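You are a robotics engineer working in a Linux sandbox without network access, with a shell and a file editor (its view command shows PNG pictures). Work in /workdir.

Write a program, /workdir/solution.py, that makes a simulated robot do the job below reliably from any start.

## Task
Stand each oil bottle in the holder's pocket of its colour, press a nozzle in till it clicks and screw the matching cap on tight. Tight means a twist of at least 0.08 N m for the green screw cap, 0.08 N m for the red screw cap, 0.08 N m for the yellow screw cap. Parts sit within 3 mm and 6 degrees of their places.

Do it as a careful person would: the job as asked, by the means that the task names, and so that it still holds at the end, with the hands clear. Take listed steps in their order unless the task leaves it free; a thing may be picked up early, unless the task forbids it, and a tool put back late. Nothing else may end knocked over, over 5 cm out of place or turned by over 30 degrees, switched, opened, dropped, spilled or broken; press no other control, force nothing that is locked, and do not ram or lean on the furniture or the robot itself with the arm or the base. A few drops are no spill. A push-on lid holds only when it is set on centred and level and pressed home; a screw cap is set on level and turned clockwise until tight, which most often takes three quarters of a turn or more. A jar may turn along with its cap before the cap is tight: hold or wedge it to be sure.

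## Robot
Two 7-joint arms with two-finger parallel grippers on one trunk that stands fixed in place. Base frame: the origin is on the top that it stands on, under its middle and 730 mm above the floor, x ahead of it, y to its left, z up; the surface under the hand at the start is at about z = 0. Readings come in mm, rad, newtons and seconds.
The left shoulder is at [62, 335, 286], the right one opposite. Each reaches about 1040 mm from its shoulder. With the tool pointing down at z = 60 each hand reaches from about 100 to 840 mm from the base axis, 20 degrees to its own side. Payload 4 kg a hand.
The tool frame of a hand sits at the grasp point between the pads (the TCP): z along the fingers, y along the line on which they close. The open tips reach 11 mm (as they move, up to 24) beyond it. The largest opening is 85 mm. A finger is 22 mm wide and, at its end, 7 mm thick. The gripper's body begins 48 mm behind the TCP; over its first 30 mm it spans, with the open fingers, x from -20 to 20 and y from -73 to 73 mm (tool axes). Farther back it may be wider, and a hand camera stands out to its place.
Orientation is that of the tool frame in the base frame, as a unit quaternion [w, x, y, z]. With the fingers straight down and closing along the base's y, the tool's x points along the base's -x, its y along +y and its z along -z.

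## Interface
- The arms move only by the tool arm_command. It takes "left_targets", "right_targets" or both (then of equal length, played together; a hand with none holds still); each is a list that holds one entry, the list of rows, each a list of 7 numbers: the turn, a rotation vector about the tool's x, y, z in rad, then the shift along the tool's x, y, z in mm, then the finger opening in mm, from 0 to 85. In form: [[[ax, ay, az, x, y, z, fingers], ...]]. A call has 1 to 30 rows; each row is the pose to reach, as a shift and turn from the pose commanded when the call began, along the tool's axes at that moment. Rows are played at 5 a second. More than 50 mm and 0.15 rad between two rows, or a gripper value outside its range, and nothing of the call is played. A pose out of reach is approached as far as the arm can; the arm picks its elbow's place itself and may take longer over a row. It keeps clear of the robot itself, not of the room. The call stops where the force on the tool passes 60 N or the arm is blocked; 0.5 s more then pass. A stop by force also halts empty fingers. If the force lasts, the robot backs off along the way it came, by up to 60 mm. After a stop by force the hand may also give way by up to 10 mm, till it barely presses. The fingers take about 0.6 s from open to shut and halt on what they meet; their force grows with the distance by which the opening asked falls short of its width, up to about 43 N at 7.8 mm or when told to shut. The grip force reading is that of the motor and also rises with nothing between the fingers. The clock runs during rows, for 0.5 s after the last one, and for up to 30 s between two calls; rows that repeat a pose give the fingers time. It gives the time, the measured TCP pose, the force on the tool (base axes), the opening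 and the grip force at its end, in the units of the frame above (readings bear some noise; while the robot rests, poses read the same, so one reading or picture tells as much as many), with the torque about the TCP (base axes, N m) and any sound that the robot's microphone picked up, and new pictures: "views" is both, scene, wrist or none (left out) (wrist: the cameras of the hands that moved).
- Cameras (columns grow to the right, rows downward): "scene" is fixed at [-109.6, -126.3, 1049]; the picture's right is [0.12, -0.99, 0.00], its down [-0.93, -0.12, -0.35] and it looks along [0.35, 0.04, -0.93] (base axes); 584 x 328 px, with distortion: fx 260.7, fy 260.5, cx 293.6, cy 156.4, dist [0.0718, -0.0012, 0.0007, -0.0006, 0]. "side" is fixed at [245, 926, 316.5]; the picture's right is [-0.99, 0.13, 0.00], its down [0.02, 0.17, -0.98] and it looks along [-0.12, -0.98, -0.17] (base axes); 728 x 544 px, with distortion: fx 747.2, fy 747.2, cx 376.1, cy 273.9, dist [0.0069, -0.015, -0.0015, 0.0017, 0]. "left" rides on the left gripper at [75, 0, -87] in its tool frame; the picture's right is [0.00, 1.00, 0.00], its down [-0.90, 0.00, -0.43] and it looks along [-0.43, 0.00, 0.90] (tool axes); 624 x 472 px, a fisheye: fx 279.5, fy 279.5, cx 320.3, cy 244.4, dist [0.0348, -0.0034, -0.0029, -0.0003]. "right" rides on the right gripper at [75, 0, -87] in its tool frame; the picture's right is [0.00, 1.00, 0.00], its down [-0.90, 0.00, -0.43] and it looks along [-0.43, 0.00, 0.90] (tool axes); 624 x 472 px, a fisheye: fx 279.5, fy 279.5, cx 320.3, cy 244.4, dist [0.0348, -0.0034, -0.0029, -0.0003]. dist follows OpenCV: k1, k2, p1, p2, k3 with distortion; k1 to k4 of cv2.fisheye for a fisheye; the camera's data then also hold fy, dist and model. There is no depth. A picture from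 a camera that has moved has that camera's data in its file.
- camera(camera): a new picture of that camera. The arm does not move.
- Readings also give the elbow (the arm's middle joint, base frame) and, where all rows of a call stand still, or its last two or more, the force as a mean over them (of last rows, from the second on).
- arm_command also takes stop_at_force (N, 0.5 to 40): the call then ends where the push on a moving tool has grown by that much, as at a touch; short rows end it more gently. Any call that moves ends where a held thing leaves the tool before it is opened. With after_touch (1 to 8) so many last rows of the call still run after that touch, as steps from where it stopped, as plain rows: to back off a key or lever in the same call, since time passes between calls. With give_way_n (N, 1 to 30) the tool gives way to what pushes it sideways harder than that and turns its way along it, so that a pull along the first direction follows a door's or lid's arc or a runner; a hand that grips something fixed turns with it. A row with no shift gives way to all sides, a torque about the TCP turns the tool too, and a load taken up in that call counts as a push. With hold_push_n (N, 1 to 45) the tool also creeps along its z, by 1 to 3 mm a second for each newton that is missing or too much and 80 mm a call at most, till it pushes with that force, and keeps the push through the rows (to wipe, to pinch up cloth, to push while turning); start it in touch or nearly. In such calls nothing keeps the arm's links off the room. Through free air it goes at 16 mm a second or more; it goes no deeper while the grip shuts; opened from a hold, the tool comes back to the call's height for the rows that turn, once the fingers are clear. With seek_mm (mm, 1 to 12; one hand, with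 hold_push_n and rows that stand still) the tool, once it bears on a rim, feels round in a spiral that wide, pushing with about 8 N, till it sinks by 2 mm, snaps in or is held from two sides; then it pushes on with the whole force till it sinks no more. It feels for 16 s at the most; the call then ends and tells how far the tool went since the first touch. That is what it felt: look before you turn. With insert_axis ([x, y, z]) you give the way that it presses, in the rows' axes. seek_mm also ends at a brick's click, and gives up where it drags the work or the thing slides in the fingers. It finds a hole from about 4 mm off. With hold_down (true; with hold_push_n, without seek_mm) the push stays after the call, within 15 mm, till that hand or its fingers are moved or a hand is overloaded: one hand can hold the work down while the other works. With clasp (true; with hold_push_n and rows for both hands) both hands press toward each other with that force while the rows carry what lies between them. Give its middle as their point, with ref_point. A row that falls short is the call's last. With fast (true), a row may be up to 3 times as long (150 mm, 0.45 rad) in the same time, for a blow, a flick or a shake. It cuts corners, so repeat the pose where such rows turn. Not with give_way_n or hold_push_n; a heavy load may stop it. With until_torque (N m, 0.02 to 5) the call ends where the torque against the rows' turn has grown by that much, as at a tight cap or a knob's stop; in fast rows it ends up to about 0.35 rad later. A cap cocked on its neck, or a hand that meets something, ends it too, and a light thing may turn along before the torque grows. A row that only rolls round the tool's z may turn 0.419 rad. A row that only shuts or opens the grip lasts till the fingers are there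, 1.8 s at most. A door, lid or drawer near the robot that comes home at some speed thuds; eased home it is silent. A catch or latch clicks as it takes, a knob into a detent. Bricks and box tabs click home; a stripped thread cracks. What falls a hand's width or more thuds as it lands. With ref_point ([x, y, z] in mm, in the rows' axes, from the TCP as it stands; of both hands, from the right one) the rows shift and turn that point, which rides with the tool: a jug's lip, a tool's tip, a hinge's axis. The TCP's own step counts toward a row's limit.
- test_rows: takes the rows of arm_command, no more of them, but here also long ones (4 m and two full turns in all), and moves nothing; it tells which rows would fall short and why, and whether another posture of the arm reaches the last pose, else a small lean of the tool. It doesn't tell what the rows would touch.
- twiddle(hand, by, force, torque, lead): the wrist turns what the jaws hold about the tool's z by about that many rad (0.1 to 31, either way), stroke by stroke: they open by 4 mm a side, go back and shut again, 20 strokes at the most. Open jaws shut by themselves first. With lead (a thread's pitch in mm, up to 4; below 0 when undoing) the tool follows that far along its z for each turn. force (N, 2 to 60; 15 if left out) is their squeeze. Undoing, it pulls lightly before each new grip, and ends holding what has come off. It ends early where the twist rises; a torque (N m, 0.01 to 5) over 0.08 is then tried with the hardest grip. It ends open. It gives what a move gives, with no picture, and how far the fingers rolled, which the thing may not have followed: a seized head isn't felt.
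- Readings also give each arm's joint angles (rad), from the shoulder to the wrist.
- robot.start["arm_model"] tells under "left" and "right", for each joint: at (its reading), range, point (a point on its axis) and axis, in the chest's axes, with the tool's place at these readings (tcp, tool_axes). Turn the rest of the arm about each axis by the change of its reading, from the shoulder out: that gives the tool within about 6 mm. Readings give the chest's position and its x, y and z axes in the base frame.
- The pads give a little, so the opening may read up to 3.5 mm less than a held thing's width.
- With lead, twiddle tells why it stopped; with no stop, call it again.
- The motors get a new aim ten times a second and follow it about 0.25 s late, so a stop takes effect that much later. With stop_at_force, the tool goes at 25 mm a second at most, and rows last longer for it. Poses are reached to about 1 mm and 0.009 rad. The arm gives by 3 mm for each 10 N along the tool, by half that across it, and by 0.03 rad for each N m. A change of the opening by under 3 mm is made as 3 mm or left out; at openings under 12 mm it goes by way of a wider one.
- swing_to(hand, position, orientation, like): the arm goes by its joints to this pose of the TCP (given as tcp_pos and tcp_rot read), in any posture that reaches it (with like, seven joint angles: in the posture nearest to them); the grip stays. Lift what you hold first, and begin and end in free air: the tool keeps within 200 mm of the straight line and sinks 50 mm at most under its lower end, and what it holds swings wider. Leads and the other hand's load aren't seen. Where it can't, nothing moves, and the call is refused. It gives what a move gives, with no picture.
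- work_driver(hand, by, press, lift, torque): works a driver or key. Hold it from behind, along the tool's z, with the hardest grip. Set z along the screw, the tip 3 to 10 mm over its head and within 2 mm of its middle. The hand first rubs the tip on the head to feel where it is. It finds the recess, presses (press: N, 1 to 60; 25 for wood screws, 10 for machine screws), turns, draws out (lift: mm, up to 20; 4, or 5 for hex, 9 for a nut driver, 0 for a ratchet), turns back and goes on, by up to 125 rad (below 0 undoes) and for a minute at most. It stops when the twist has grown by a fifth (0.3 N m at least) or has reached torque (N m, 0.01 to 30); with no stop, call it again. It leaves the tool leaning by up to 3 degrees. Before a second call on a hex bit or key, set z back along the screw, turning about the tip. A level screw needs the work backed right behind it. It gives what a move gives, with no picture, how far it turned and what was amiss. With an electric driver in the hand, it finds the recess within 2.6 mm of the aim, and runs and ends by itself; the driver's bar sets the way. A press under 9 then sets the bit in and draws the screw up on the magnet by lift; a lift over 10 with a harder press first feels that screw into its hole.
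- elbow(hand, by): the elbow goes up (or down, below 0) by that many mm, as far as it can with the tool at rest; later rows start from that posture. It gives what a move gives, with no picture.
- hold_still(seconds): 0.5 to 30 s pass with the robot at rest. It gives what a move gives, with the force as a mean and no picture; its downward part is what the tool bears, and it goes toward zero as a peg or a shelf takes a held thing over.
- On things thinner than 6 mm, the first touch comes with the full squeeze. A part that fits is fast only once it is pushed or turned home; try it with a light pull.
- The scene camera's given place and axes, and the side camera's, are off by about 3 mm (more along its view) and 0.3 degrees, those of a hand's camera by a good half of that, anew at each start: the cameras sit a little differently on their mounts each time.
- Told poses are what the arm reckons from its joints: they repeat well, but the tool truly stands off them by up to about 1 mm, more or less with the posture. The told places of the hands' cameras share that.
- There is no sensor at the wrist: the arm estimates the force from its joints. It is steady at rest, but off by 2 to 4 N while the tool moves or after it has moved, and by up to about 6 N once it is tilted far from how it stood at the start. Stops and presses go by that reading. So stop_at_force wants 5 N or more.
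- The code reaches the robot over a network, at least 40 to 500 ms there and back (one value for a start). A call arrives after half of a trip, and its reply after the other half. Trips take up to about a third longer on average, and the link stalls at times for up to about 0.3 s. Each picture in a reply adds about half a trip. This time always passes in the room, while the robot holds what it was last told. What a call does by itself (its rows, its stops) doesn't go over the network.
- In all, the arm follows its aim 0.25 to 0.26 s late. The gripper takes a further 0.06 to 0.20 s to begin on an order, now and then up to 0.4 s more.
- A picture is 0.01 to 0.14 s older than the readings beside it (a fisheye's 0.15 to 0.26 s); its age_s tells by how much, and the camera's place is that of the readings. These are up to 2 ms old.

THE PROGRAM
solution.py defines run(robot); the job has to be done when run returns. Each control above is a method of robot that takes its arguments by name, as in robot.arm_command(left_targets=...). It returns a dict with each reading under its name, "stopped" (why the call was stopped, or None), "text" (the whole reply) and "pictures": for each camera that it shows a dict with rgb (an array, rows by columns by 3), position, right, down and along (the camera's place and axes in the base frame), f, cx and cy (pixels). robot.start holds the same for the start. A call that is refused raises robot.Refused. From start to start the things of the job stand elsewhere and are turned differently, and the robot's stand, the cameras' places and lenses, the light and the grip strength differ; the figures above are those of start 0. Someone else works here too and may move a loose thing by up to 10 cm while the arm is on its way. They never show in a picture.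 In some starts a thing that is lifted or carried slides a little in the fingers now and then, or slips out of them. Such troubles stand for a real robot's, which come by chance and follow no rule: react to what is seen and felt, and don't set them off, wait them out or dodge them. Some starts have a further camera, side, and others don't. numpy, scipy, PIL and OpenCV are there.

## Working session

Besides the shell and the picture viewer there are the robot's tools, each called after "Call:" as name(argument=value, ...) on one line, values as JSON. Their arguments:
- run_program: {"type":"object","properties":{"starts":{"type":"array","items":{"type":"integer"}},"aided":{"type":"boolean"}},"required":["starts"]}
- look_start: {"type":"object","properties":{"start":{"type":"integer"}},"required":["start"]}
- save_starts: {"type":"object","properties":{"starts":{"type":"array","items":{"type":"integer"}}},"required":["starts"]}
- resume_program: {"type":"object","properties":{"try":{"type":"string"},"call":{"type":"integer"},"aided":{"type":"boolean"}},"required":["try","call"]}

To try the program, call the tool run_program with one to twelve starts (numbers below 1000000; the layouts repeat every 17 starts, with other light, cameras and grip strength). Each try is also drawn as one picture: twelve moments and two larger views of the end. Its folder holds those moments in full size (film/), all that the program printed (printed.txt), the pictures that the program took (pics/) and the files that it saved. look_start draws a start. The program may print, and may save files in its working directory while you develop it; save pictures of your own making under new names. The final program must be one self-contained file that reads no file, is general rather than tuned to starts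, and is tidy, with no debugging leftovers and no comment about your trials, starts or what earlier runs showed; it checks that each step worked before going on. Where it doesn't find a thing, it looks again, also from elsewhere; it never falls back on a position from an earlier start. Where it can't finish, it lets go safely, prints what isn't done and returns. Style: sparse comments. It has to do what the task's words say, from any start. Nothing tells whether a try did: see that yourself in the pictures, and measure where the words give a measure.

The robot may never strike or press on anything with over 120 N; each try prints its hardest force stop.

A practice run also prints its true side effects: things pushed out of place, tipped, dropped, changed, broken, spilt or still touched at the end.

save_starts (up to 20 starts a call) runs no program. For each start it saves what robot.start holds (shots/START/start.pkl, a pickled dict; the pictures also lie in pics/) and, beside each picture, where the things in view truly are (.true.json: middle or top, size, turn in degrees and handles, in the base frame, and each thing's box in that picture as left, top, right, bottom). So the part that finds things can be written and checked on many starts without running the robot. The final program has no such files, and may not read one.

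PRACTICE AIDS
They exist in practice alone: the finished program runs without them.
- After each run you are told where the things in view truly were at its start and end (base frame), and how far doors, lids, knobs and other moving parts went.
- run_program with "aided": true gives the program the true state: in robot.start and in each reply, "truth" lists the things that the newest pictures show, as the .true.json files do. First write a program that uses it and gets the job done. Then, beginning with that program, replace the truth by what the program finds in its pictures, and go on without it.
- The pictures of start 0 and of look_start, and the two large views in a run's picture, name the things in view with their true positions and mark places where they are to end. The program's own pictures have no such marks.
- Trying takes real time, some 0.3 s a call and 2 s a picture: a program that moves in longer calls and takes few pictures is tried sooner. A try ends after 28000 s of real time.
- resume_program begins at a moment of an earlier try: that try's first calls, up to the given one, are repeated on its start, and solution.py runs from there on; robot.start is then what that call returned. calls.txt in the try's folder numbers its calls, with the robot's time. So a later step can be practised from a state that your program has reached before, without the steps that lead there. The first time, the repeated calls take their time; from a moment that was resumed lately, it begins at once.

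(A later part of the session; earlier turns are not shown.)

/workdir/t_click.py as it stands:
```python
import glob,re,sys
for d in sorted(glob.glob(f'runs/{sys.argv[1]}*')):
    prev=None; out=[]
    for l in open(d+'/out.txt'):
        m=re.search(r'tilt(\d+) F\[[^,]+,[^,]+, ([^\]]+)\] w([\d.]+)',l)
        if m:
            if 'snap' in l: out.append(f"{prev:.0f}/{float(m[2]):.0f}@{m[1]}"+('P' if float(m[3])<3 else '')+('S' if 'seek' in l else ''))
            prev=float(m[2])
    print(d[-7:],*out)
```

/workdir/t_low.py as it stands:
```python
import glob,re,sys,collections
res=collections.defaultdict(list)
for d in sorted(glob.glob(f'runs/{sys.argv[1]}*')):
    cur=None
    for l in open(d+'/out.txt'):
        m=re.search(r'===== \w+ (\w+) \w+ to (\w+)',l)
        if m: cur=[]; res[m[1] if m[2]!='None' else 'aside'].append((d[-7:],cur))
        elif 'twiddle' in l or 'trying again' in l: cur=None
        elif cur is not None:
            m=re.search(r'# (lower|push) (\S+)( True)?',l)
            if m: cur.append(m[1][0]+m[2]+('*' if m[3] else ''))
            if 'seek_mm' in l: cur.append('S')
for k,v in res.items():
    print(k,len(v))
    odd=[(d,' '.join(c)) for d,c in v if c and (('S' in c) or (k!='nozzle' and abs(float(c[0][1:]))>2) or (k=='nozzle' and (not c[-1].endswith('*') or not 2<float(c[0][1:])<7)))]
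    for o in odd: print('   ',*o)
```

Call:
run_program(starts=[63,69,70,71,72,73,74,75,76,77,78,79], aided=true)

```text
start 63: the program ran to its end; ended at 1263 s after 534 calls; force stops 0; side effects: none; picture: runs/019_start63/film.png
truly, at the start (base frame, mm): amla oil bottle middle [160.0, 98.0, 59.0], turned 91.0 degrees; hibiscus oil bottle middle [220.0, 308.0, 59.0], turned 5.0 degrees; sesame oil bottle middle [277.0, 311.0, 59.0], turned 82.0 degrees; white nozzle middle [329.0, 51.0, 9.0], turned -98.0 degrees; green screw cap middle [167.0, -154.0, 14.0], turned -159.0 degrees; white nozzle middle [272.0, 86.0, 9.0], turned -178.0 degrees; red screw cap middle [280.0, -19.0, 14.0], turned -37.0 degrees; white nozzle middle [414.0, -51.0, 9.0], turned -54.0 degrees; yellow screw cap middle [45.0, -129.0, 14.0], turned 77.0 degrees; leaflet middle [505.0, 228.0, 133.0], turned -89.0 degrees; nozzle stand middle [255.0, -135.0, 7.0], turned -90.0 degrees
truly, at the end (base frame, mm): amla oil bottle middle [210.0, 215.0, 67.0], turned 87.0 degrees; hibiscus oil bottle middle [210.0, 130.0, 67.0], turned 87.0 degrees; sesame oil bottle middle [209.0, 45.0, 67.0], turned 90.0 degrees; white nozzle middle [210.0, 130.0, 132.0], turned -46.0 degrees; green screw cap middle [210.0, 215.0, 130.0], turned -165.0 degrees; white nozzle middle [256.0, 79.0, 9.0], turned 167.0 degrees; red screw cap middle [210.0, 130.0, 130.0], turned -30.0 degrees; white nozzle middle [210.0, 215.0, 132.0], turned -47.0 degrees; yellow screw cap middle [45.0, -129.0, 14.0], turned 77.0 degrees; spare carton middle [300.0, -450.0, 100.0], turned -83.0 degrees
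DROP red bottle at [277. 227. 248.] 14/25 | the red bottle slipped out of the right hand; trying again | DROP red bottle at [220. 129. 177.] 25/26 | the red bottle slipped out of the left hand; trying again | DROP white nozzle at [349. 121. 106.] 8/19 | the white nozzle slipped out of the right hand; trying again | no way to take the white nozzle; trying again | Not done: the yellow bottle has no nozzle clicked in; the yellow bottle has no cap screwed tight | real 2010

start 69: the program ran to its end; ended at 1860 s after 906 calls; force stops 0; side effects: none; picture: runs/019_start69/film.png
truly, at the start (base frame, mm): amla oil bottle middle [109.0, -188.0, 59.0], turned -89.0 degrees; hibiscus oil bottle middle [312.0, -128.0, 59.0], turned -114.0 degrees; sesame oil bottle middle [119.0, -119.0, 59.0], turned -161.0 degrees; white nozzle middle [740.0, -52.0, 9.0], turned 97.0 degrees; green screw cap middle [675.0, -319.0, 14.0], turned 137.0 degrees; white nozzle middle [512.0, -146.0, 9.0], turned -138.0 degrees; red screw cap middle [434.0, -138.0, 14.0], turned -150.0 degrees; white nozzle middle [477.0, -207.0, 9.0], turned 11.0 degrees; yellow screw cap middle [470.0, 61.0, 14.0], turned 172.0 degrees; leaflet middle [461.0, 245.0, 133.0], turned -2.0 degrees; nozzle stand middle [685.0, 5.0, 7.0], turned 0.0 degrees
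truly, at the end (base frame, mm): amla oil bottle middle [335.0, -40.0, 67.0], turned 177.0 degrees; hibiscus oil bottle middle [420.0, -40.0, 67.0], turned -180.0 degrees; sesame oil bottle middle [505.0, -41.0, 67.0], turned 180.0 degrees; white nozzle middle [420.0, -40.0, 133.0], turned -148.0 degrees; green screw cap middle [335.0, -40.0, 130.0], turned 148.0 degrees; white nozzle middle [212.0, 55.0, 9.0], turned -174.0 degrees; red screw cap middle [434.0, -138.0, 14.0], turned -150.0 degrees; white nozzle middle [335.0, -40.0, 132.0], turned 28.0 degrees; yellow screw cap middle [471.0, 64.0, 14.0], turned 82.0 degrees
ight hand missed the white nozzle; trying again | the nozzle is not on the red bottle; trying again | the white nozzle won't go in; trying again | the white nozzle won't go in; trying again | the white nozzle won't go in; trying again | the white nozzle won't go in; trying again | the white nozzle won't go in; trying again | the white nozzle won't go in; trying again | the white nozzle is not as it was; trying again | Not done: the red bottle has no nozzle clicked in; the red bottle has no cap screwed tight; the yellow bottle has no nozzle clicked in; the yellow bottle has no cap screwed tight | real 2838

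start 70: the program ran to its end; ended at 2050 s after 850 calls; force stops 0; side effects: none; picture: runs/019_start70/film.png
truly, at the start (base frame, mm): amla oil bottle middle [193.0, 300.0, 59.0], turned 83.0 degrees; hibiscus oil bottle middle [300.0, 94.0, 59.0], turned 139.0 degrees; sesame oil bottle middle [103.0, -120.0, 59.0], turned -42.0 degrees; white nozzle middle [290.0, -269.0, 9.0], turned -47.0 degrees; green screw cap middle [381.0, -304.0, 14.0], turned 62.0 degrees; white nozzle middle [349.0, -80.0, 9.0], turned 149.0 degrees; red screw cap middle [202.0, -290.0, 14.0], turned -178.0 degrees; white nozzle middle [139.0, -186.0, 9.0], turned 52.0 degrees; yellow screw cap middle [197.0, -122.0, 14.0], turned -142.0 degrees; leaflet middle [548.0, -81.0, 133.0], turned -95.0 degrees; spare carton middle [350.0, -700.0, 100.0], turned -83.0 degrees; nozzle stand middle [305.0, -385.0, 7.0], turned -90.0 degrees
truly, at the end (base frame, mm): amla oil bottle middle [301.0, 211.0, 14.0], turned 102.0 degrees; hibiscus oil bottle middle [260.0, -120.0, 67.0], turned 90.0 degrees; sesame oil bottle middle [260.0, -205.0, 67.0], turned -92.0 degrees; white nozzle middle [262.0, -114.0, 140.0], turned -40.0 degrees; green screw cap middle [381.0, -304.0, 14.0], turned 62.0 degrees; white nozzle middle [260.0, -205.0, 132.0], turned 88.0 degrees; red screw cap middle [202.0, -290.0, 14.0], turned -178.0 degrees; white nozzle middle [213.0, -168.0, 9.0], turned -2.0 degrees; yellow screw cap middle [260.0, -205.0, 130.0], turned 74.0 degrees; spare carton middle [350.0, -700.0, 100.0], turned -83.0 degrees; nozzle stand middle [305.0, -385.0, 7.0], turned -90.0 degrees
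 did not click; trying again | the nozzle on the red bottle did not click; trying again | the nozzle on the red bottle did not click; trying again | the nozzle on the red bottle did not click; trying again | the nozzle on the red bottle did not click; trying again | the nozzle on the red bottle did not click; trying again | the nozzle on the red bottle did not click; trying again | Not done: the green bottle is not in its pocket; the green bottle has no nozzle clicked in; the green bottle has no cap screwed tight; the red bottle has no nozzle clicked in; the red bottle has no cap screwed tight | real 3356

start 71: the program ran to its end; ended at 1039 s after 441 calls; force stops 0; side effects: none; picture: runs/019_start71/film.png
truly, at the start (base frame, mm): amla oil bottle middle [231.0, 206.0, 59.0], turned 132.0 degrees; hibiscus oil bottle middle [317.0, 247.0, 59.0], turned 99.0 degrees; sesame oil bottle middle [171.0, 84.0, 59.0], turned -20.0 degrees; white nozzle middle [370.0, -275.0, 9.0], turned -118.0 degrees; green screw cap middle [353.0, -179.0, 14.0], turned -34.0 degrees; white nozzle middle [336.0, -1.0, 9.0], turned -109.0 degrees; red screw cap middle [198.0, -102.0, 14.0], turned -158.0 degrees; white nozzle middle [154.0, -248.0, 9.0], turned 148.0 degrees; yellow screw cap middle [74.0, -122.0, 14.0], turned -37.0 degrees; leaflet middle [549.0, -22.0, 133.0], turned -94.0 degrees; nozzle stand middle [305.0, -285.0, 7.0], turned -90.0 degrees; spare carton middle [350.0, -600.0, 100.0], turned -83.0 degrees
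truly, at the end (base frame, mm): amla oil bottle middle [260.0, 65.0, 67.0], turned 88.0 degrees; hibiscus oil bottle middle [260.0, -19.0, 67.0], turned 91.0 degrees; sesame oil bottle middle [260.0, -105.0, 67.0], turned -91.0 degrees; white nozzle middle [260.0, 65.0, 132.0], turned 34.0 degrees; green screw cap middle [260.0, 65.0, 130.0], turned 22.0 degrees; white nozzle middle [260.0, -19.0, 132.0], turned -142.0 degrees; red screw cap middle [260.0, -19.0, 130.0], turned -161.0 degrees; white nozzle middle [260.0, -105.0, 132.0], turned 129.0 degrees; yellow screw cap middle [260.0, -105.0, 130.0], turned -167.0 degrees; spare carton middle [350.0, -600.0, 100.0], turned -83.0 degrees
DROP yellow bottle at [165.  87. 118.] 1/18 | the right hand was stopped with the yellow bottle; trying again | DROP white nozzle at [ 175. -228.   89.] 19/23 | the white nozzle slipped out of the left hand; trying again | DROP green cap at [358. -92. 114.] 9/23 | the green cap slipped out of the left hand; trying again | All three bottles are in place, plugged and capped. | real 1737

start 72: the program ran to its end; ended at 1390 s after 552 calls; force stops 0; side effects: none; picture: runs/019_start72/film.png
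truly, at the start (base frame, mm): amla oil bottle middle [86.0, 207.0, 59.0], turned 91.0 degrees; hibiscus oil bottle middle [298.0, 399.0, 59.0], turned -107.0 degrees; sesame oil bottle middle [389.0, 446.0, 59.0], turned -88.0 degrees; white nozzle middle [317.0, 63.0, 9.0], turned -44.0 degrees; green screw cap middle [387.0, -29.0, 14.0], turned 47.0 degrees; white nozzle middle [156.0, 151.0, 9.0], turned -164.0 degrees; red screw cap middle [142.0, -265.0, 14.0], turned 17.0 degrees; white nozzle middle [113.0, -189.0, 9.0], turned -114.0 degrees; yellow screw cap middle [99.0, -37.0, 14.0], turned 136.0 degrees; leaflet middle [548.0, 52.0, 133.0], turned -97.0 degrees; nozzle stand middle [305.0, -185.0, 7.0], turned -90.0 degrees
truly, at the end (base frame, mm): amla oil bottle middle [260.0, 165.0, 67.0], turned 88.0 degrees; hibiscus oil bottle middle [260.0, 80.0, 67.0], turned 87.0 degrees; sesame oil bottle middle [260.0, -5.0, 67.0], turned -91.0 degrees; white nozzle middle [260.0, 80.0, 132.0], turned -49.0 degrees; green screw cap middle [260.0, 165.0, 130.0], turned -154.0 degrees; white nozzle middle [259.0, -5.0, 132.0], turned 149.0 degrees; red screw cap middle [260.0, 80.0, 130.0], turned 22.0 degrees; white nozzle middle [260.0, 165.0, 132.0], turned 15.0 degrees; yellow screw cap middle [260.0, -5.0, 130.0], turned -152.0 degrees; spare carton middle [350.0, -500.0, 100.0], turned -83.0 degrees
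DROP red bottle at [279.  89. 246.] 23/27 | the red bottle slipped out of the right hand; trying again | DROP green cap at [317.  38. 154.] 11/20 | the green cap slipped out of the left hand; trying again | the green cap won't go in; trying again | DROP green cap at [396. -65.  76.] 3/22 | the green cap slipped out of the left hand; trying again | All three bottles are in place, plugged and capped. | real 2203

start 73: the program ran to its end; ended at 1748 s after 592 calls; force stops 0; side effects: none; picture: runs/019_start73/film.png
truly, at the start (base frame, mm): amla oil bottle middle [22.0, 217.0, 59.0], turned -54.0 degrees; hibiscus oil bottle middle [209.0, 498.0, 59.0], turned -43.0 degrees; sesame oil bottle middle [87.0, 133.0, 59.0], turned 130.0 degrees; white nozzle middle [167.0, 131.0, 9.0], turned -158.0 degrees; green screw cap middle [167.0, -147.0, 14.0], turned -178.0 degrees; white nozzle middle [156.0, -319.0, 9.0], turned 23.0 degrees; red screw cap middle [244.0, -186.0, 14.0], turned -37.0 degrees; white nozzle middle [171.0, -68.0, 9.0], turned 125.0 degrees; yellow screw cap middle [347.0, 198.0, 14.0], turned 14.0 degrees; leaflet middle [496.0, 70.0, 133.0], turned -88.0 degrees; nozzle stand middle [305.0, -185.0, 7.0], turned -90.0 degrees
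truly, at the end (base frame, mm): amla oil bottle middle [260.0, 165.0, 67.0], turned 87.0 degrees; hibiscus oil bottle middle [260.0, 81.0, 67.0], turned -91.0 degrees; sesame oil bottle middle [260.0, -5.0, 67.0], turned 90.0 degrees; white nozzle middle [260.0, 81.0, 132.0], turned -165.0 degrees; green screw cap middle [260.0, 165.0, 130.0], turned -118.0 degrees; white nozzle middle [259.0, 165.0, 132.0], turned 55.0 degrees; red screw cap middle [260.0, 81.0, 130.0], turned 44.0 degrees; white nozzle middle [260.0, -5.0, 132.0], turned -148.0 degrees; yellow screw cap middle [260.0, -5.0, 130.0], turned -39.0 degrees; spare carton middle [350.0, -500.0, 100.0], turned -83.0 degrees
ap at [287.  67. 198.] 20/22 | the red cap slipped out of the left hand; trying again | DROP green bottle at [121. 146. 114.] 11/14 | the green bottle slipped out of the right hand; trying again | the left arm can't make that move; trying again | the left arm can't make that move; trying again | the left arm can't make that move; trying again | the left arm can't make that move; trying again | the right arm can't make that move; trying again | the right arm can't make that move; trying again | the left arm can't make that move; trying again | All three bottles are in place, plugged and capped. | real 2804

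start 74: the program ran to its end; ended at 1901 s after 677 calls; force stops 0; side effects: none; picture: runs/019_start74/film.png
truly, at the start (base frame, mm): amla oil bottle middle [174.0, 358.0, 59.0], turned -47.0 degrees; hibiscus oil bottle middle [352.0, 428.0, 59.0], turned -27.0 degrees; sesame oil bottle middle [346.0, 310.0, 59.0], turned 70.0 degrees; white nozzle middle [173.0, -73.0, 9.0], turned 151.0 degrees; green screw cap middle [137.0, 129.0, 14.0], turned -162.0 degrees; white nozzle middle [75.0, -101.0, 9.0], turned -57.0 degrees; red screw cap middle [377.0, 19.0, 14.0], turned 91.0 degrees; white nozzle middle [251.0, -72.0, 9.0], turned 121.0 degrees; yellow screw cap middle [406.0, 110.0, 14.0], turned -133.0 degrees; leaflet middle [555.0, 110.0, 133.0], turned -87.0 degrees; nozzle stand middle [305.0, -135.0, 7.0], turned -90.0 degrees
truly, at the end (base frame, mm): amla oil bottle middle [261.0, 216.0, 67.0], turned -90.0 degrees; hibiscus oil bottle middle [259.0, 130.0, 67.0], turned -90.0 degrees; sesame oil bottle middle [260.0, 45.0, 67.0], turned -90.0 degrees; white nozzle middle [261.0, 216.0, 132.0], turned 62.0 degrees; green screw cap middle [449.0, 4.0, 14.0], turned 3.0 degrees; white nozzle middle [260.0, 47.0, 135.0], turned 42.0 degrees; red screw cap middle [259.0, 130.0, 130.0], turned -108.0 degrees; white nozzle middle [260.0, 130.0, 133.0], turned -122.0 degrees; yellow screw cap middle [406.0, 110.0, 14.0], turned -133.0 degrees; spare carton middle [350.0, -450.0, 100.0], turned -83.0 degrees
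 yellow bottle at [339.  81. 172.] 16/20 | the yellow bottle slipped out of the left hand; trying again | the green cap is upside down; trying again | DROP green cap at [205. 174. 185.] 14/22 | the green cap slipped out of the right hand; trying again | DROP red cap at [119. 101.  76.] 3/25 | the red cap slipped out of the right hand; trying again | the green cap is not as it was; trying again | the white nozzle slipped out of the left hand; trying again | Not done: the green bottle has no cap screwed tight; the yellow bottle has no nozzle clicked in; the yellow bottle has no cap screwed tight | real 2922

start 75: the program ran to its end; ended at 1365 s after 489 calls; force stops 0; side effects: none; picture: runs/019_start75/film.png
truly, at the start (base frame, mm): amla oil bottle middle [337.0, 370.0, 59.0], turned 113.0 degrees; hibiscus oil bottle middle [349.0, 216.0, 59.0], turned 103.0 degrees; sesame oil bottle middle [173.0, 304.0, 59.0], turned 143.0 degrees; white nozzle middle [369.0, 291.0, 9.0], turned 29.0 degrees; green screw cap middle [195.0, 197.0, 14.0], turned -135.0 degrees; white nozzle middle [168.0, 81.0, 9.0], turned 69.0 degrees; red screw cap middle [371.0, 47.0, 14.0], turned 69.0 degrees; white nozzle middle [198.0, 6.0, 9.0], turned 26.0 degrees; yellow screw cap middle [395.0, 133.0, 14.0], turned 50.0 degrees; nozzle stand middle [305.0, -85.0, 7.0], turned -90.0 degrees; leaflet middle [543.0, 240.0, 133.0], turned -92.0 degrees
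truly, at the end (base frame, mm): amla oil bottle middle [260.0, 264.0, 67.0], turned -90.0 degrees; hibiscus oil bottle middle [261.0, 181.0, 67.0], turned 90.0 degrees; sesame oil bottle middle [260.0, 95.0, 67.0], turned 89.0 degrees; white nozzle middle [307.0, 172.0, 9.0], turned 138.0 degrees; green screw cap middle [195.0, 197.0, 14.0], turned -135.0 degrees; red screw cap middle [261.0, 181.0, 130.0], turned 32.0 degrees; white nozzle middle [261.0, 181.0, 132.0], turned 44.0 degrees; yellow screw cap middle [260.0, 95.0, 130.0], turned 111.0 degrees; spare carton middle [350.0, -400.0, 100.0], turned -83.0 degrees
bottle slipped out of the right hand; trying again | no way to take the green bottle; trying again | DROP white nozzle at [321. 189. 175.] 15/24 | the white nozzle slipped out of the right hand; trying again | DROP yellow cap at [316. -36. 156.] 12/21 | the yellow cap slipped out of the left hand; trying again | no way to take the white nozzle; trying again | no way to take the white nozzle; trying again | no way to take the white nozzle; trying again | no way to take the white nozzle; trying again | Not done: the green bottle has no nozzle clicked in; the green bottle has no cap screwed tight | real 2315

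start 76: the program ran to its end; ended at 1541 s after 614 calls; force stops 0; side effects: none; picture: runs/019_start76/film.png
truly, at the start (base frame, mm): amla oil bottle middle [314.0, 273.0, 59.0], turned -138.0 degrees; hibiscus oil bottle middle [172.0, 328.0, 59.0], turned -151.0 degrees; sesame oil bottle middle [127.0, 188.0, 59.0], turned -80.0 degrees; white nozzle middle [61.0, 68.0, 9.0], turned 59.0 degrees; green screw cap middle [114.0, 107.0, 14.0], turned 67.0 degrees; white nozzle middle [303.0, 188.0, 9.0], turned 76.0 degrees; red screw cap middle [196.0, -71.0, 14.0], turned 154.0 degrees; white nozzle middle [59.0, -182.0, 9.0], turned -156.0 degrees; yellow screw cap middle [308.0, 37.0, 14.0], turned -99.0 degrees; leaflet middle [487.0, 131.0, 133.0], turned -86.0 degrees; nozzle stand middle [255.0, -135.0, 7.0], turned -90.0 degrees
truly, at the end (base frame, mm): amla oil bottle middle [210.0, 215.0, 67.0], turned -90.0 degrees; hibiscus oil bottle middle [210.0, 131.0, 67.0], turned 90.0 degrees; sesame oil bottle middle [210.0, 46.0, 67.0], turned 88.0 degrees; green screw cap middle [210.0, 215.0, 130.0], turned -53.0 degrees; white nozzle middle [210.0, 46.0, 132.0], turned 90.0 degrees; red screw cap middle [210.0, 131.0, 130.0], turned -157.0 degrees; white nozzle middle [210.0, 131.0, 132.0], turned 180.0 degrees; yellow screw cap middle [210.0, 46.0, 130.0], turned -44.0 degrees; spare carton middle [300.0, -450.0, 100.0], turned -83.0 degrees
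ow bottle slipped out of the right hand; trying again | swing_to was refused: it found no way there; nothing moved; trying again | DROP red cap at [366.  48. 138.] 12/20 | the red cap slipped out of the right hand; trying again | the red cap is upside down; trying again | swing_to was refused: it found no way there; nothing moved; trying again | DROP green cap at [ 37. 200.  64.] 4/23 | the green cap slipped out of the left hand; trying again | the white nozzle is not as it was; trying again | the white nozzle is not as it was; trying again | All three bottles are in place, plugged and capped. | real 2591

start 77: the program ran to its end; ended at 1656 s after 562 calls; force stops 0; side effects: none; picture: runs/019_start77/film.png
truly, at the start (base frame, mm): amla oil bottle middle [371.0, -14.0, 59.0], turned -139.0 degrees; hibiscus oil bottle middle [195.0, 82.0, 59.0], turned 29.0 degrees; sesame oil bottle middle [113.0, 47.0, 59.0], turned -25.0 degrees; white nozzle middle [393.0, -77.0, 9.0], turned -58.0 degrees; green screw cap middle [156.0, -344.0, 14.0], turned 93.0 degrees; white nozzle middle [334.0, -156.0, 9.0], turned -54.0 degrees; red screw cap middle [195.0, -230.0, 14.0], turned 121.0 degrees; white nozzle middle [157.0, -116.0, 9.0], turned -12.0 degrees; yellow screw cap middle [145.0, -35.0, 14.0], turned 140.0 degrees; spare carton middle [350.0, -600.0, 100.0], turned -83.0 degrees; leaflet middle [555.0, -32.0, 133.0], turned -86.0 degrees; nozzle stand middle [305.0, -285.0, 7.0], turned -90.0 degrees
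truly, at the end (base frame, mm): amla oil bottle middle [338.0, -134.0, 14.0], turned 169.0 degrees; hibiscus oil bottle middle [261.0, -20.0, 67.0], turned 90.0 degrees; sesame oil bottle middle [260.0, -105.0, 67.0], turned -91.0 degrees; white nozzle middle [260.0, -105.0, 132.0], turned -89.0 degrees; green screw cap middle [136.0, -348.0, 14.0], turned -174.0 degrees; white nozzle middle [457.0, -133.0, 9.0], turned 18.0 degrees; red screw cap middle [261.0, -20.0, 130.0], turned 110.0 degrees; yellow screw cap middle [260.0, -105.0, 130.0], turned -166.0 degrees; spare carton middle [350.0, -600.0, 100.0], turned -83.0 degrees
he white nozzle; trying again | the left hand did not get to the white nozzle; trying again | the left hand did not get to the white nozzle; trying again | the left hand did not get to the white nozzle; trying again | DROP red cap at [ 119. -130.  127.] 11/23 | the red cap slipped out of the left hand; trying again | DROP red cap at [ 154. -242.   64.] 9/24 | the red cap slipped out of the left hand; trying again | no way to take the green bottle; trying again | Not done: the green bottle is not in its pocket; the green bottle has no nozzle clicked in; the green bottle has no cap screwed tight | real 2800

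start 78: the program ran to its end; ended at 2171 s after 1061 calls; force stops 0; side effects: none; picture: runs/019_start78/film.png
truly, at the start (base frame, mm): amla oil bottle middle [82.0, 138.0, 59.0], turned 97.0 degrees; hibiscus oil bottle middle [327.0, 216.0, 59.0], turned 100.0 degrees; sesame oil bottle middle [382.0, 142.0, 59.0], turned -92.0 degrees; white nozzle middle [226.0, -229.0, 9.0], turned -139.0 degrees; green screw cap middle [416.0, -295.0, 14.0], turned 50.0 degrees; white nozzle middle [63.0, -82.0, 9.0], turned 47.0 degrees; red screw cap middle [399.0, -133.0, 14.0], turned -106.0 degrees; white nozzle middle [82.0, -234.0, 9.0], turned -4.0 degrees; yellow screw cap middle [375.0, 29.0, 14.0], turned 62.0 degrees; leaflet middle [555.0, -31.0, 133.0], turned -93.0 degrees; nozzle stand middle [305.0, -285.0, 7.0], turned -90.0 degrees
truly, at the end (base frame, mm): amla oil bottle middle [260.0, 66.0, 67.0], turned -90.0 degrees; hibiscus oil bottle middle [260.0, -20.0, 67.0], turned 90.0 degrees; sesame oil bottle middle [260.0, -105.0, 67.0], turned -90.0 degrees; white nozzle middle [213.0, 68.0, 9.0], turned 167.0 degrees; green screw cap middle [416.0, -295.0, 14.0], turned 50.0 degrees; white nozzle middle [262.0, 63.0, 135.0], turned 39.0 degrees; red screw cap middle [399.0, -133.0, 14.0], turned -106.0 degrees; white nozzle middle [82.0, -234.0, 9.0], turned -4.0 degrees; yellow screw cap middle [375.0, 29.0, 14.0], turned 62.0 degrees; spare carton middle [350.0, -600.0, 100.0], turned -83.0 degrees
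 the white nozzle won't go in; trying again | the white nozzle won't go in; trying again | the white nozzle won't go in; trying again | the left arm can't make that move; trying again | the left arm can't make that move; trying again | the left arm can't make that move; trying again | the left arm can't make that move; trying again | Not done: the green bottle has no nozzle clicked in; the green bottle has no cap screwed tight; the red bottle has no nozzle clicked in; the red bottle has no cap screwed tight; the yellow bottle has no nozzle clicked in; the yellow bottle has no cap screwed tight | real 3395

start 79: the program ran to its end; ended at 1492 s after 620 calls; force stops 0; side effects: none; picture: runs/019_start79/film.png
truly, at the start (base frame, mm): amla oil bottle middle [350.0, 486.0, 59.0], turned 90.0 degrees; hibiscus oil bottle middle [183.0, 264.0, 59.0], turned -96.0 degrees; sesame oil bottle middle [327.0, 386.0, 59.0], turned -61.0 degrees; white nozzle middle [376.0, 226.0, 9.0], turned 96.0 degrees; green screw cap middle [39.0, 80.0, 14.0], turned -88.0 degrees; white nozzle middle [170.0, 65.0, 9.0], turned 23.0 degrees; red screw cap middle [434.0, 11.0, 14.0], turned 41.0 degrees; white nozzle middle [309.0, 182.0, 9.0], turned -145.0 degrees; yellow screw cap middle [355.0, 44.0, 14.0], turned -117.0 degrees; leaflet middle [555.0, 279.0, 133.0], turned -82.0 degrees; nozzle stand middle [305.0, -85.0, 7.0], turned -90.0 degrees
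truly, at the end (base frame, mm): amla oil bottle middle [260.0, 265.0, 67.0], turned 89.0 degrees; hibiscus oil bottle middle [260.0, 181.0, 67.0], turned -90.0 degrees; sesame oil bottle middle [261.0, 96.0, 67.0], turned -90.0 degrees; white nozzle middle [260.0, 265.0, 132.0], turned -51.0 degrees; green screw cap middle [260.0, 265.0, 130.0], turned 10.0 degrees; white nozzle middle [260.0, 181.0, 132.0], turned 145.0 degrees; red screw cap middle [260.0, 181.0, 136.0], turned -44.0 degrees; white nozzle middle [261.0, 96.0, 132.0], turned -43.0 degrees; yellow screw cap middle [261.0, 96.0, 130.0], turned -43.0 degrees; spare carton middle [350.0, -400.0, 100.0], turned -83.0 degrees
DROP red bottle at [173. 160. 168.] 8/12 | the red bottle slipped out of the right hand; trying again | DROP red cap at [271. 171. 191.] 24/24 | the red cap slipped out of the right hand; trying again | the green cap is not as it was; trying again | DROP green cap at [388. 197. 152.] 8/23 | the green cap slipped out of the left hand; trying again | the red cap is not as it was; trying again | the red cap is not as it was; trying again | Not done: the red bottle has no cap screwed tight | real 2203
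```

```bash
cd /workdir; for r in runs/019_*; do echo "== ${r: -2}: $(grep -v '^  ' $r/out.txt | sed 's/; trying again//; s/^the //; s/Not done.*/NOT DONE/' | uniq -c | sed 's/^ *1 //; s/^ *//' | tr '\n' '|')"; done; python3 t_low.py 019 | cut -c1-150; python3 t_click.py 019
```

```text
== 63: DROP red bottle at [277. 227. 248.] 14/25|red bottle slipped out of the right hand|DROP red bottle at [220. 129. 177.] 25/26|red bottle slipped out of the left hand|DROP white nozzle at [349. 121. 106.] 8/19|white nozzle slipped out of the right hand|no way to take the white nozzle|NOT DONE|
== 69: DROP yellow bottle at [ 171. -143.  159.] 7/24|yellow bottle slipped out of the left hand|DROP white nozzle at [ 421. -205.  105.] 10/20|white nozzle slipped out of the right hand|nozzle is not on the red bottle|2 white nozzle won't go in|DROP white nozzle at [ 552. -143.  118.] 7/15|white nozzle slipped out of the right hand|right hand missed the white nozzle|nozzle is not on the red bottle|6 white nozzle won't go in|white nozzle is not as it was|NOT DONE|
== 70: DROP green bottle at [240. 103. 169.] 12/18|green bottle slipped out of the right hand|left hand did not get to the green bottle|right hand did not get to the green bottle|left hand did not get to the green bottle|right hand did not get to the green bottle|DROP white nozzle at [ 325. -257.  102.] 7/19|white nozzle slipped out of the left hand|DROP white nozzle at [ 211. -134.  160.] 14/20|white nozzle slipped out of the left hand|10 nozzle on the red bottle did not click|NOT DONE|
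== 71: DROP yellow bottle at [165.  87. 118.] 1/18|right hand was stopped with the yellow bottle|DROP white nozzle at [ 175. -228.   89.] 19/23|white nozzle slipped out of the left hand|DROP green cap at [358. -92. 114.] 9/23|green cap slipped out of the left hand|All three bottles are in place, plugged and capped.|
== 72: DROP red bottle at [279.  89. 246.] 23/27|red bottle slipped out of the right hand|DROP green cap at [317.  38. 154.] 11/20|green cap slipped out of the left hand|green cap won't go in|DROP green cap at [396. -65.  76.] 3/22|green cap slipped out of the left hand|All three bottles are in place, plugged and capped.|
== 73: DROP green bottle at [ 32. 203. 203.] 6/19|green bottle slipped out of the right hand|DROP red cap at [287.  67. 198.] 20/22|red cap slipped out of the left hand|DROP green bottle at [121. 146. 114.] 11/14|green bottle slipped out of the right hand|4 left arm can't make that move|2 right arm can't make that move|left arm can't make that move|All three bottles are in place, plugged and capped.|
== 74: DROP yellow bottle at [339.  81. 172.] 16/20|yellow bottle slipped out of the left hand|green cap is upside down|DROP green cap at [205. 174. 185.] 14/22|green cap slipped out of the right hand|DROP red cap at [119. 101.  76.] 3/25|red cap slipped out of the right hand|green cap is not as it was|white nozzle slipped out of the left hand|NOT DONE|
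== 75: DROP green bottle at [350. 341. 178.] 5/14|green bottle slipped out of the right hand|no way to take the green bottle|DROP white nozzle at [321. 189. 175.] 15/24|white nozzle slipped out of the right hand|DROP yellow cap at [316. -36. 156.] 12/21|yellow cap slipped out of the left hand|4 no way to take the white nozzle|NOT DONE|
== 76: DROP yellow bottle at [159.  55. 174.] 11/14|yellow bottle slipped out of the right hand|swing_to was refused: it found no way there; nothing moved|DROP red cap at [366.  48. 138.] 12/20|red cap slipped out of the right hand|red cap is upside down|swing_to was refused: it found no way there; nothing moved|DROP green cap at [ 37. 200.  64.] 4/23|green cap slipped out of the left hand|2 white nozzle is not as it was|All three bottles are in place, plugged and capped.|
== 77: DROP green bottle at [344. -35. 156.] 4/14|green bottle slipped out of the left hand|4 left hand did not get to the white nozzle|DROP red cap at [ 119. -130.  127.] 11/23|red cap slipped out of the left hand|DROP red cap at [ 154. -242.   64.] 9/24|red cap slipped out of the left hand|no way to take the green bottle|NOT DONE|
== 78: DROP green bottle at [149. 110. 164.] 8/14|green bottle slipped out of the right hand|green bottle is not as it was|left arm can't make that move|nozzle on the green bottle did not click|nozzle is not on the green bottle|DROP white nozzle at [254.  61. 176.] 21/23|white nozzle slipped out of the left hand|white nozzle won't go in|right arm can't make that move|white nozzle slipped out of the left hand|right arm can't make that move|3 left arm can't make that move|white nozzle won't go in|DROP white nozzle at [273.  51. 181.] 18/19|white nozzle slipped out of the right hand|8 white nozzle won't go in|4 left arm can't make that move|NOT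 DONE|
== 79: DROP red bottle at [173. 160. 168.] 8/12|red bottle slipped out of the right hand|DROP red cap at [271. 171. 191.] 24/24|red cap slipped out of the right hand|green cap is not as it was|DROP green cap at [388. 197. 152.] 8/23|green cap slipped out of the left hand|2 red cap is not as it was|NOT DONE|
aside 43
    start63 l3.9
    start70 l16.7
    start74 l25.9
    start77 l26.4
bottle 51
    start63 l3.9
    start70 l3.9
    start71 l18.6 l28.2
    start72 l30.7 l30.3 l31.1 l3.7
    start73 l13.2
    start79 l7.0
nozzle 70
    start69 l3.7 p0.5 S p0.8 l-4.3
    start69 l24.4 l23.1 l24.1 l23.4 l22.8 l23.2 l22.4 l0.2 l0.1
    start69 l15.0 l15.0 l14.5 l15.0 l14.6 l15.1 l14.0 l-0.2 l7.8
    start69 l18.4 l22.8 l20.0 l20.7 l19.9 l1.1 p1.1 S p6.5 l-6.6
    start69 l21.8 l21.8 l21.8 l21.3 l21.0 l20.7 l21.3 l-1.3 l-0.3
    start69 l22.0 l22.0 l22.0 l21.7 l21.9 l21.6 l21.9 l-1.9 l-0.4
    start69 l22.7 l22.5 l22.7 l22.4 l22.7 l22.3 l22.7 l-1.0 l-0.3
    start69 l22.2 l21.9 l21.9 l21.6 l21.5 l21.2 l21.9 l0.2 l0.1
    start69 l22.1 l21.9 l21.8 l21.7 l22.1 l21.6 l22.0 l-1.1 l-0.6
    start69 l22.1 l22.0 l21.7 l21.5 l21.9 l21.8 l21.9 l-1.4 l-0.4
    start70 l7.0 p1.8 p7.1*
    start70 l6.5 p0.0 S p7.6 l7.0 p1.1
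    start71 l5.2 p1.4 S p4.6*
    start72 l5.8 p0.9 S p4.4*
    start72 l7.2 p0.4 S p6.7*
    start73 l7.6 p0.5 S p10.0*
    start74 l9.5 p0.4 S
    start75 l5.6 p1.4 S p15.9*
    start77 l5.9 p1.4 S p4.4*
    start78 l7.1 p0.3 S p9.1 l3.1 p6.3
    start78 l23.7 l24.5 l23.6 l24.1 l23.7 l23.4 l24.2 l-1.4 l-0.6
    start78 l22.6 l23.1 l27.5 l21.2 l-1.4
    start78 l23.0 l23.4 l22.8 l22.8 l23.2 l22.6 l23.0 l-0.2 l-0.5
    start78 l21.7 l26.0 l21.5 l22.4 l21.7 l21.2 l24.1 l-0.6 l-1.5
    start78 l23.2 l23.4 l23.0 l23.0 l22.9 l22.7 l23.2 l-0.7 l-0.6
    start78 l27.9 l24.8 l24.1 l23.8 l24.3 l22.8 l25.7 l0.3 l1.8
    start78 l23.2 l23.1 l22.4 l22.6 l22.1 l22.0 l21.9 l-0.2 l-0.7
    start78 l13.5 l13.6 l13.0 l12.8 l13.5 l13.1 l13.6 l-0.7 l6.3
    start78 l23.2 l23.4 l23.0 l22.8 l21.9 l22.2 l21.6 l-0.9 l-0.6
    start78 l17.4 l21.6 l20.5 l17.9 l18.7 l16.9 l17.0 l-0.6 l2.2
    start78 l18.4 l23.4 l21.7 l19.7 l18.7 l16.7 l18.1 l-0.7 l2.0
cap 43
    start72 l18.6 l19.2 l19.1 l17.8 l19.6 l18.9 l19.6 l-1.6 l0.1
    start73 l20.3 l20.5 l0.1 l-0.0
    start74 l29.1 l0.8 l0.2
    start75 l19.5 l19.3 l19.5 l-0.4 l-0.1
    start76 l29.3 l-0.7 l0.1
    start76 l18.6 l-0.2 l-0.3
start63 18/19@71 22/20@71
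start69 22/19@71
start70 22/21@82
start71 24/22@71 28/26@71 21/17@61
start72 17/17@71 26/24@81 28/28@42
start73 14/13@81 18/16@61 18/23@81
start74 25/24@71 24/25@1P
start75 25/21@71 36/1@80
start76 27/25@72 17/19@31 22/19@71
start77 24/21@71 21/18@0
start78
start79 18/19@81 25/24@82 12/11@80
```

```bash
cd /workdir && grep -h "# off" runs/019*/out.txt | awk '{d=sqrt($4*$4+$5*$5); if (d<30) print $3, int(d*10)/10}' | sort -k1,1 -k2,2nr | awk '{a[$1]=a[$1]" "$2} END{for(k in a) print k, a[k]}'; for s in 69 70 74 78; do echo "=== $s"; grep -n "# off\|# lower\|# push\|=====\|again" runs/019_start$s/out.txt | cut -c1-70 | sed 's/^\([0-9]*\): *# /\1 /' | tr '\n' ';' | cut -c1-1700; echo; done
```

```text
cap  3.6 3.1 3.1 2.8 2.2 2.2 2.2 2 1.4 1.4 1.4 1.4 1 1 1 1 1 1 1 0 0 0 0 0 0 0
nozzle  4.4 4.1 4 3.1 2.8 2.2 2.2 2.2 2.2 2.2 2.2 2.2 2.2 2.2 2.2 2 2 2 2 1.4 1.4 1.4 1.4 1.4 1.4 1.4 1.4 1.4 1.4 1 1 1 1 1 1 1 1 1 1 1 1 0 0 0 0 0 0 0
=== 69
32 ===== green bottle left to white holder tilts 10 10;44 lower -0.0;47 ===== red bottle left to white holder tilts 0 0;60 lower -0.1;63 ===== yellow bottle left to white holder tilts 0 0;78:the yellow bottle slipped out of the left hand; trying again;88 ===== yellow bottle left to white holder tilts 0 0;100 lower 0.0;103 ===== white nozzle left to green bottle tilts 20 70;114 off nozzle 0.0 -2.0;117 lower 5.6;126 push 2.6 False;135 push 5.1 True;138 ===== white nozzle right to red bottle tilts 50 40;156:the white nozzle slipped out of the right hand; trying again;159 ===== white nozzle right to red bottle tilts 50 40;169 off nozzle 1.0 2.0;172 lower 3.7;179 push 0.5 False;188 push 0.8 False;197 lower -4.3;199:the nozzle is not on the red bottle; trying again;224 ===== white nozzle right to None tilts 10 10;234 off nozzle 115.0 -99.0;237 lower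 0.9;240 ===== white nozzle right to red bottle tilts 20 70;252 off nozzle 0.0 1.0;255 lower 24.4;259 lower 23.1;263 lower 24.1;267 lower 23.4;271 lower 22.8;275 lower 23.2;279 lower 22.4;282 lower 0.2;284 lower 0.1;287:the white nozzle won't go in; trying again;297 ===== white nozzle right to red bottle tilts 10 80;307 off nozzle -1.0 2.0;312 lower 15.0;316 lower 15.0;320 lower 14.5;324 lower 15.0;328 lower 14.6;332 lower 15.1;336 lower 14.0;340 lower -0.2;342 lower 7.8;345:the white nozzle won't go in; trying again;346 ===== white nozzle right to red bottle tilts 0 0;361:the white nozzle slipped out of the right hand; trying again;364 ===== white nozzle right to red bottle tilts 50 40;376:the right hand missed the white nozzle; trying again;379 ===== white nozzle right to red bottle tilts 60 30;389 off nozzle 0.0 0.0;393 lower 18.4

=== 70
34 ===== green bottle right to white holder tilts 10 10;52:the green bottle slipped out of the right hand; trying again;86 ===== white nozzle left to None tilts 0 0;102 off nozzle 257.0 -59.0;105 lower -0.1;108 ===== yellow bottle left to white holder tilts 0 0;121 lower -0.3;124 ===== green bottle left to white holder tilts 40 50;133:the left hand did not get to the green bottle; trying again;143 ===== green bottle right to white holder tilts 40 50;154:the right hand did not get to the green bottle; trying again;171 ===== green bottle left to None tilts 20 20;179:the left hand did not get to the green bottle; trying again;189 ===== green bottle right to None tilts 10 10;204 lower 16.7;213 ===== green bottle right to white holder tilts 40 50;222:the right hand did not get to the green bottle; trying again;250 ===== white nozzle left to yellow bottle tilts 10 80;267:the white nozzle slipped out of the left hand; trying again;270 =====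 white nozzle left to yellow bottle tilts 16 80;280 off nozzle 0.0 0.0;283 lower 7.0;291 push 1.8 False;302 push 7.1 True;305 ===== yellow cap left to yellow bottle tilts 18 80;318 off cap 0.0 0.0;321 lower 0.2;334 lower -0.2;342 lower -0.2;403 ===== red bottle left to white holder tilts 50 40;415 lower 3.9;421 ===== white nozzle left to red bottle tilts 16 80;435:the white nozzle slipped out of the left hand; trying again;438 ===== white nozzle left to red bottle tilts 0 0;451 lower 6.5;459 push 0.0 False;474 push 7.6 False;482 lower 7.0;496 push 1.1 False;498:the nozzle on the red bottle did not click; trying again;504 lower 6.9;518 push 1.0 False;520:the nozzle on the red bottle did not click; trying again;526 lower 6.7;540 push 0.8 False;5

=== 74
34 ===== green bottle right to white holder tilts 20 20;49 lower -0.0;52 ===== red bottle left to white holder tilts 10 10;68 lower 0.2;71 ===== yellow bottle left to white holder tilts 0 0;86:the yellow bottle slipped out of the left hand; trying again;116 ===== white nozzle left to green bottle tilts 20 70;131 off nozzle 0.0 -2.0;134 lower 4.7;141 push 2.3 False;149 push 5.5 True;152 ===== white nozzle left to red bottle tilts 20 70;164 off nozzle 0.0 -1.0;167 lower 5.2;174 push 1.7 False;181 push 2.1 False;191 lower 3.4;199 push 3.8 True;201 ===== green cap right to green bottle tilts 20 70;216 off cap -1.0 -2.0;220 lower 29.1;225 lower 0.8;227 lower 0.2;230:the green cap is upside down; trying again;231 ===== green cap right to green bottle tilts 20 70;247:the green cap slipped out of the right hand; trying again;256 ===== red cap right to None tilts 0 0;268 off cap -140.0 9.0;271 lower 0.2;274 ===== red cap right to red bottle tilts 30 60;289:the red cap slipped out of the right hand; trying again;299 ===== red cap left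 to red bottle tilts 30 60;310 off cap 0.0 1.0;313 lower 0.7;322 lower -0.3;330 lower 0.2;332 ===== green cap right to None tilts 30 30;346 off cap -8.0 41.0;349 lower 25.9;361 ===== green cap right to green bottle tilts 40 50;366:the green cap is not as it was; trying again;451 ===== yellow bottle right to white holder tilts 40 50;463 lower 0.5;466 ===== white nozzle left to yellow bottle tilts 50 40;484 off nozzle -4.0 2.0;488 lower 9.5;495 push 0.4 False;497:the white nozzle slipped out of the left hand; trying again;

=== 78
38 ===== green bottle right to white holder tilts 0 0;57:the green bottle slipped out of the right hand; trying again;72 ===== red bottle left to white holder tilts 10 10;84 lower 0.1;87 ===== yellow bottle left to white holder tilts 0 0;100 lower 0.2;103 ===== green bottle left to white holder tilts 50 40;112:the green bottle is not as it was; trying again;127 ===== green bottle left to white holder tilts 40 50;140 lower 1.1;143 ===== white nozzle left to green bottle tilts 51 40;150:the left arm can't make that move; trying again;151 ===== white nozzle left to green bottle tilts 20 70;163 off nozzle -3.0 1.0;167 lower 7.1;173 push 0.3 False;185 push 9.1 False;195 lower 3.1;209 push 6.3 False;211:the nozzle on the green bottle did not click; trying again;217 lower -2.2;231 push 2.2 False;233:the nozzle is not on the green bottle; trying again;253 ===== white nozzle left to green bottle tilts 20 70;271:the white nozzle slipped out of the left hand; trying again;274 ===== white nozzle left to green bottle tilts 10 80;285 off nozzle -2.0 1.0;288 lower 23.7;292 lower 24.5;296 lower 23.6;300 lower 24.1;304 lower 23.7;308 lower 23.4;312 lower 24.2;315 lower -1.4;317 lower -0.6;320:the white nozzle won't go in; trying again;327 ===== white nozzle right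 to green bottle tilts 51 40;336:the right arm can't make that move; trying again;337 ===== white nozzle left to green bottle tilts 16 80;352 off nozzle -1.0 1.0;355 lower 22.6;359 lower 23.1;362 lower 27.5;366 lower 21.2;371 lower -1.4;372:the white nozzle slipped out of the left hand; trying again;386 ===== white nozzle right to green bottle tilts 61 30;393:the right arm can't make that move; trying again;394 ===== white nozzle 
```

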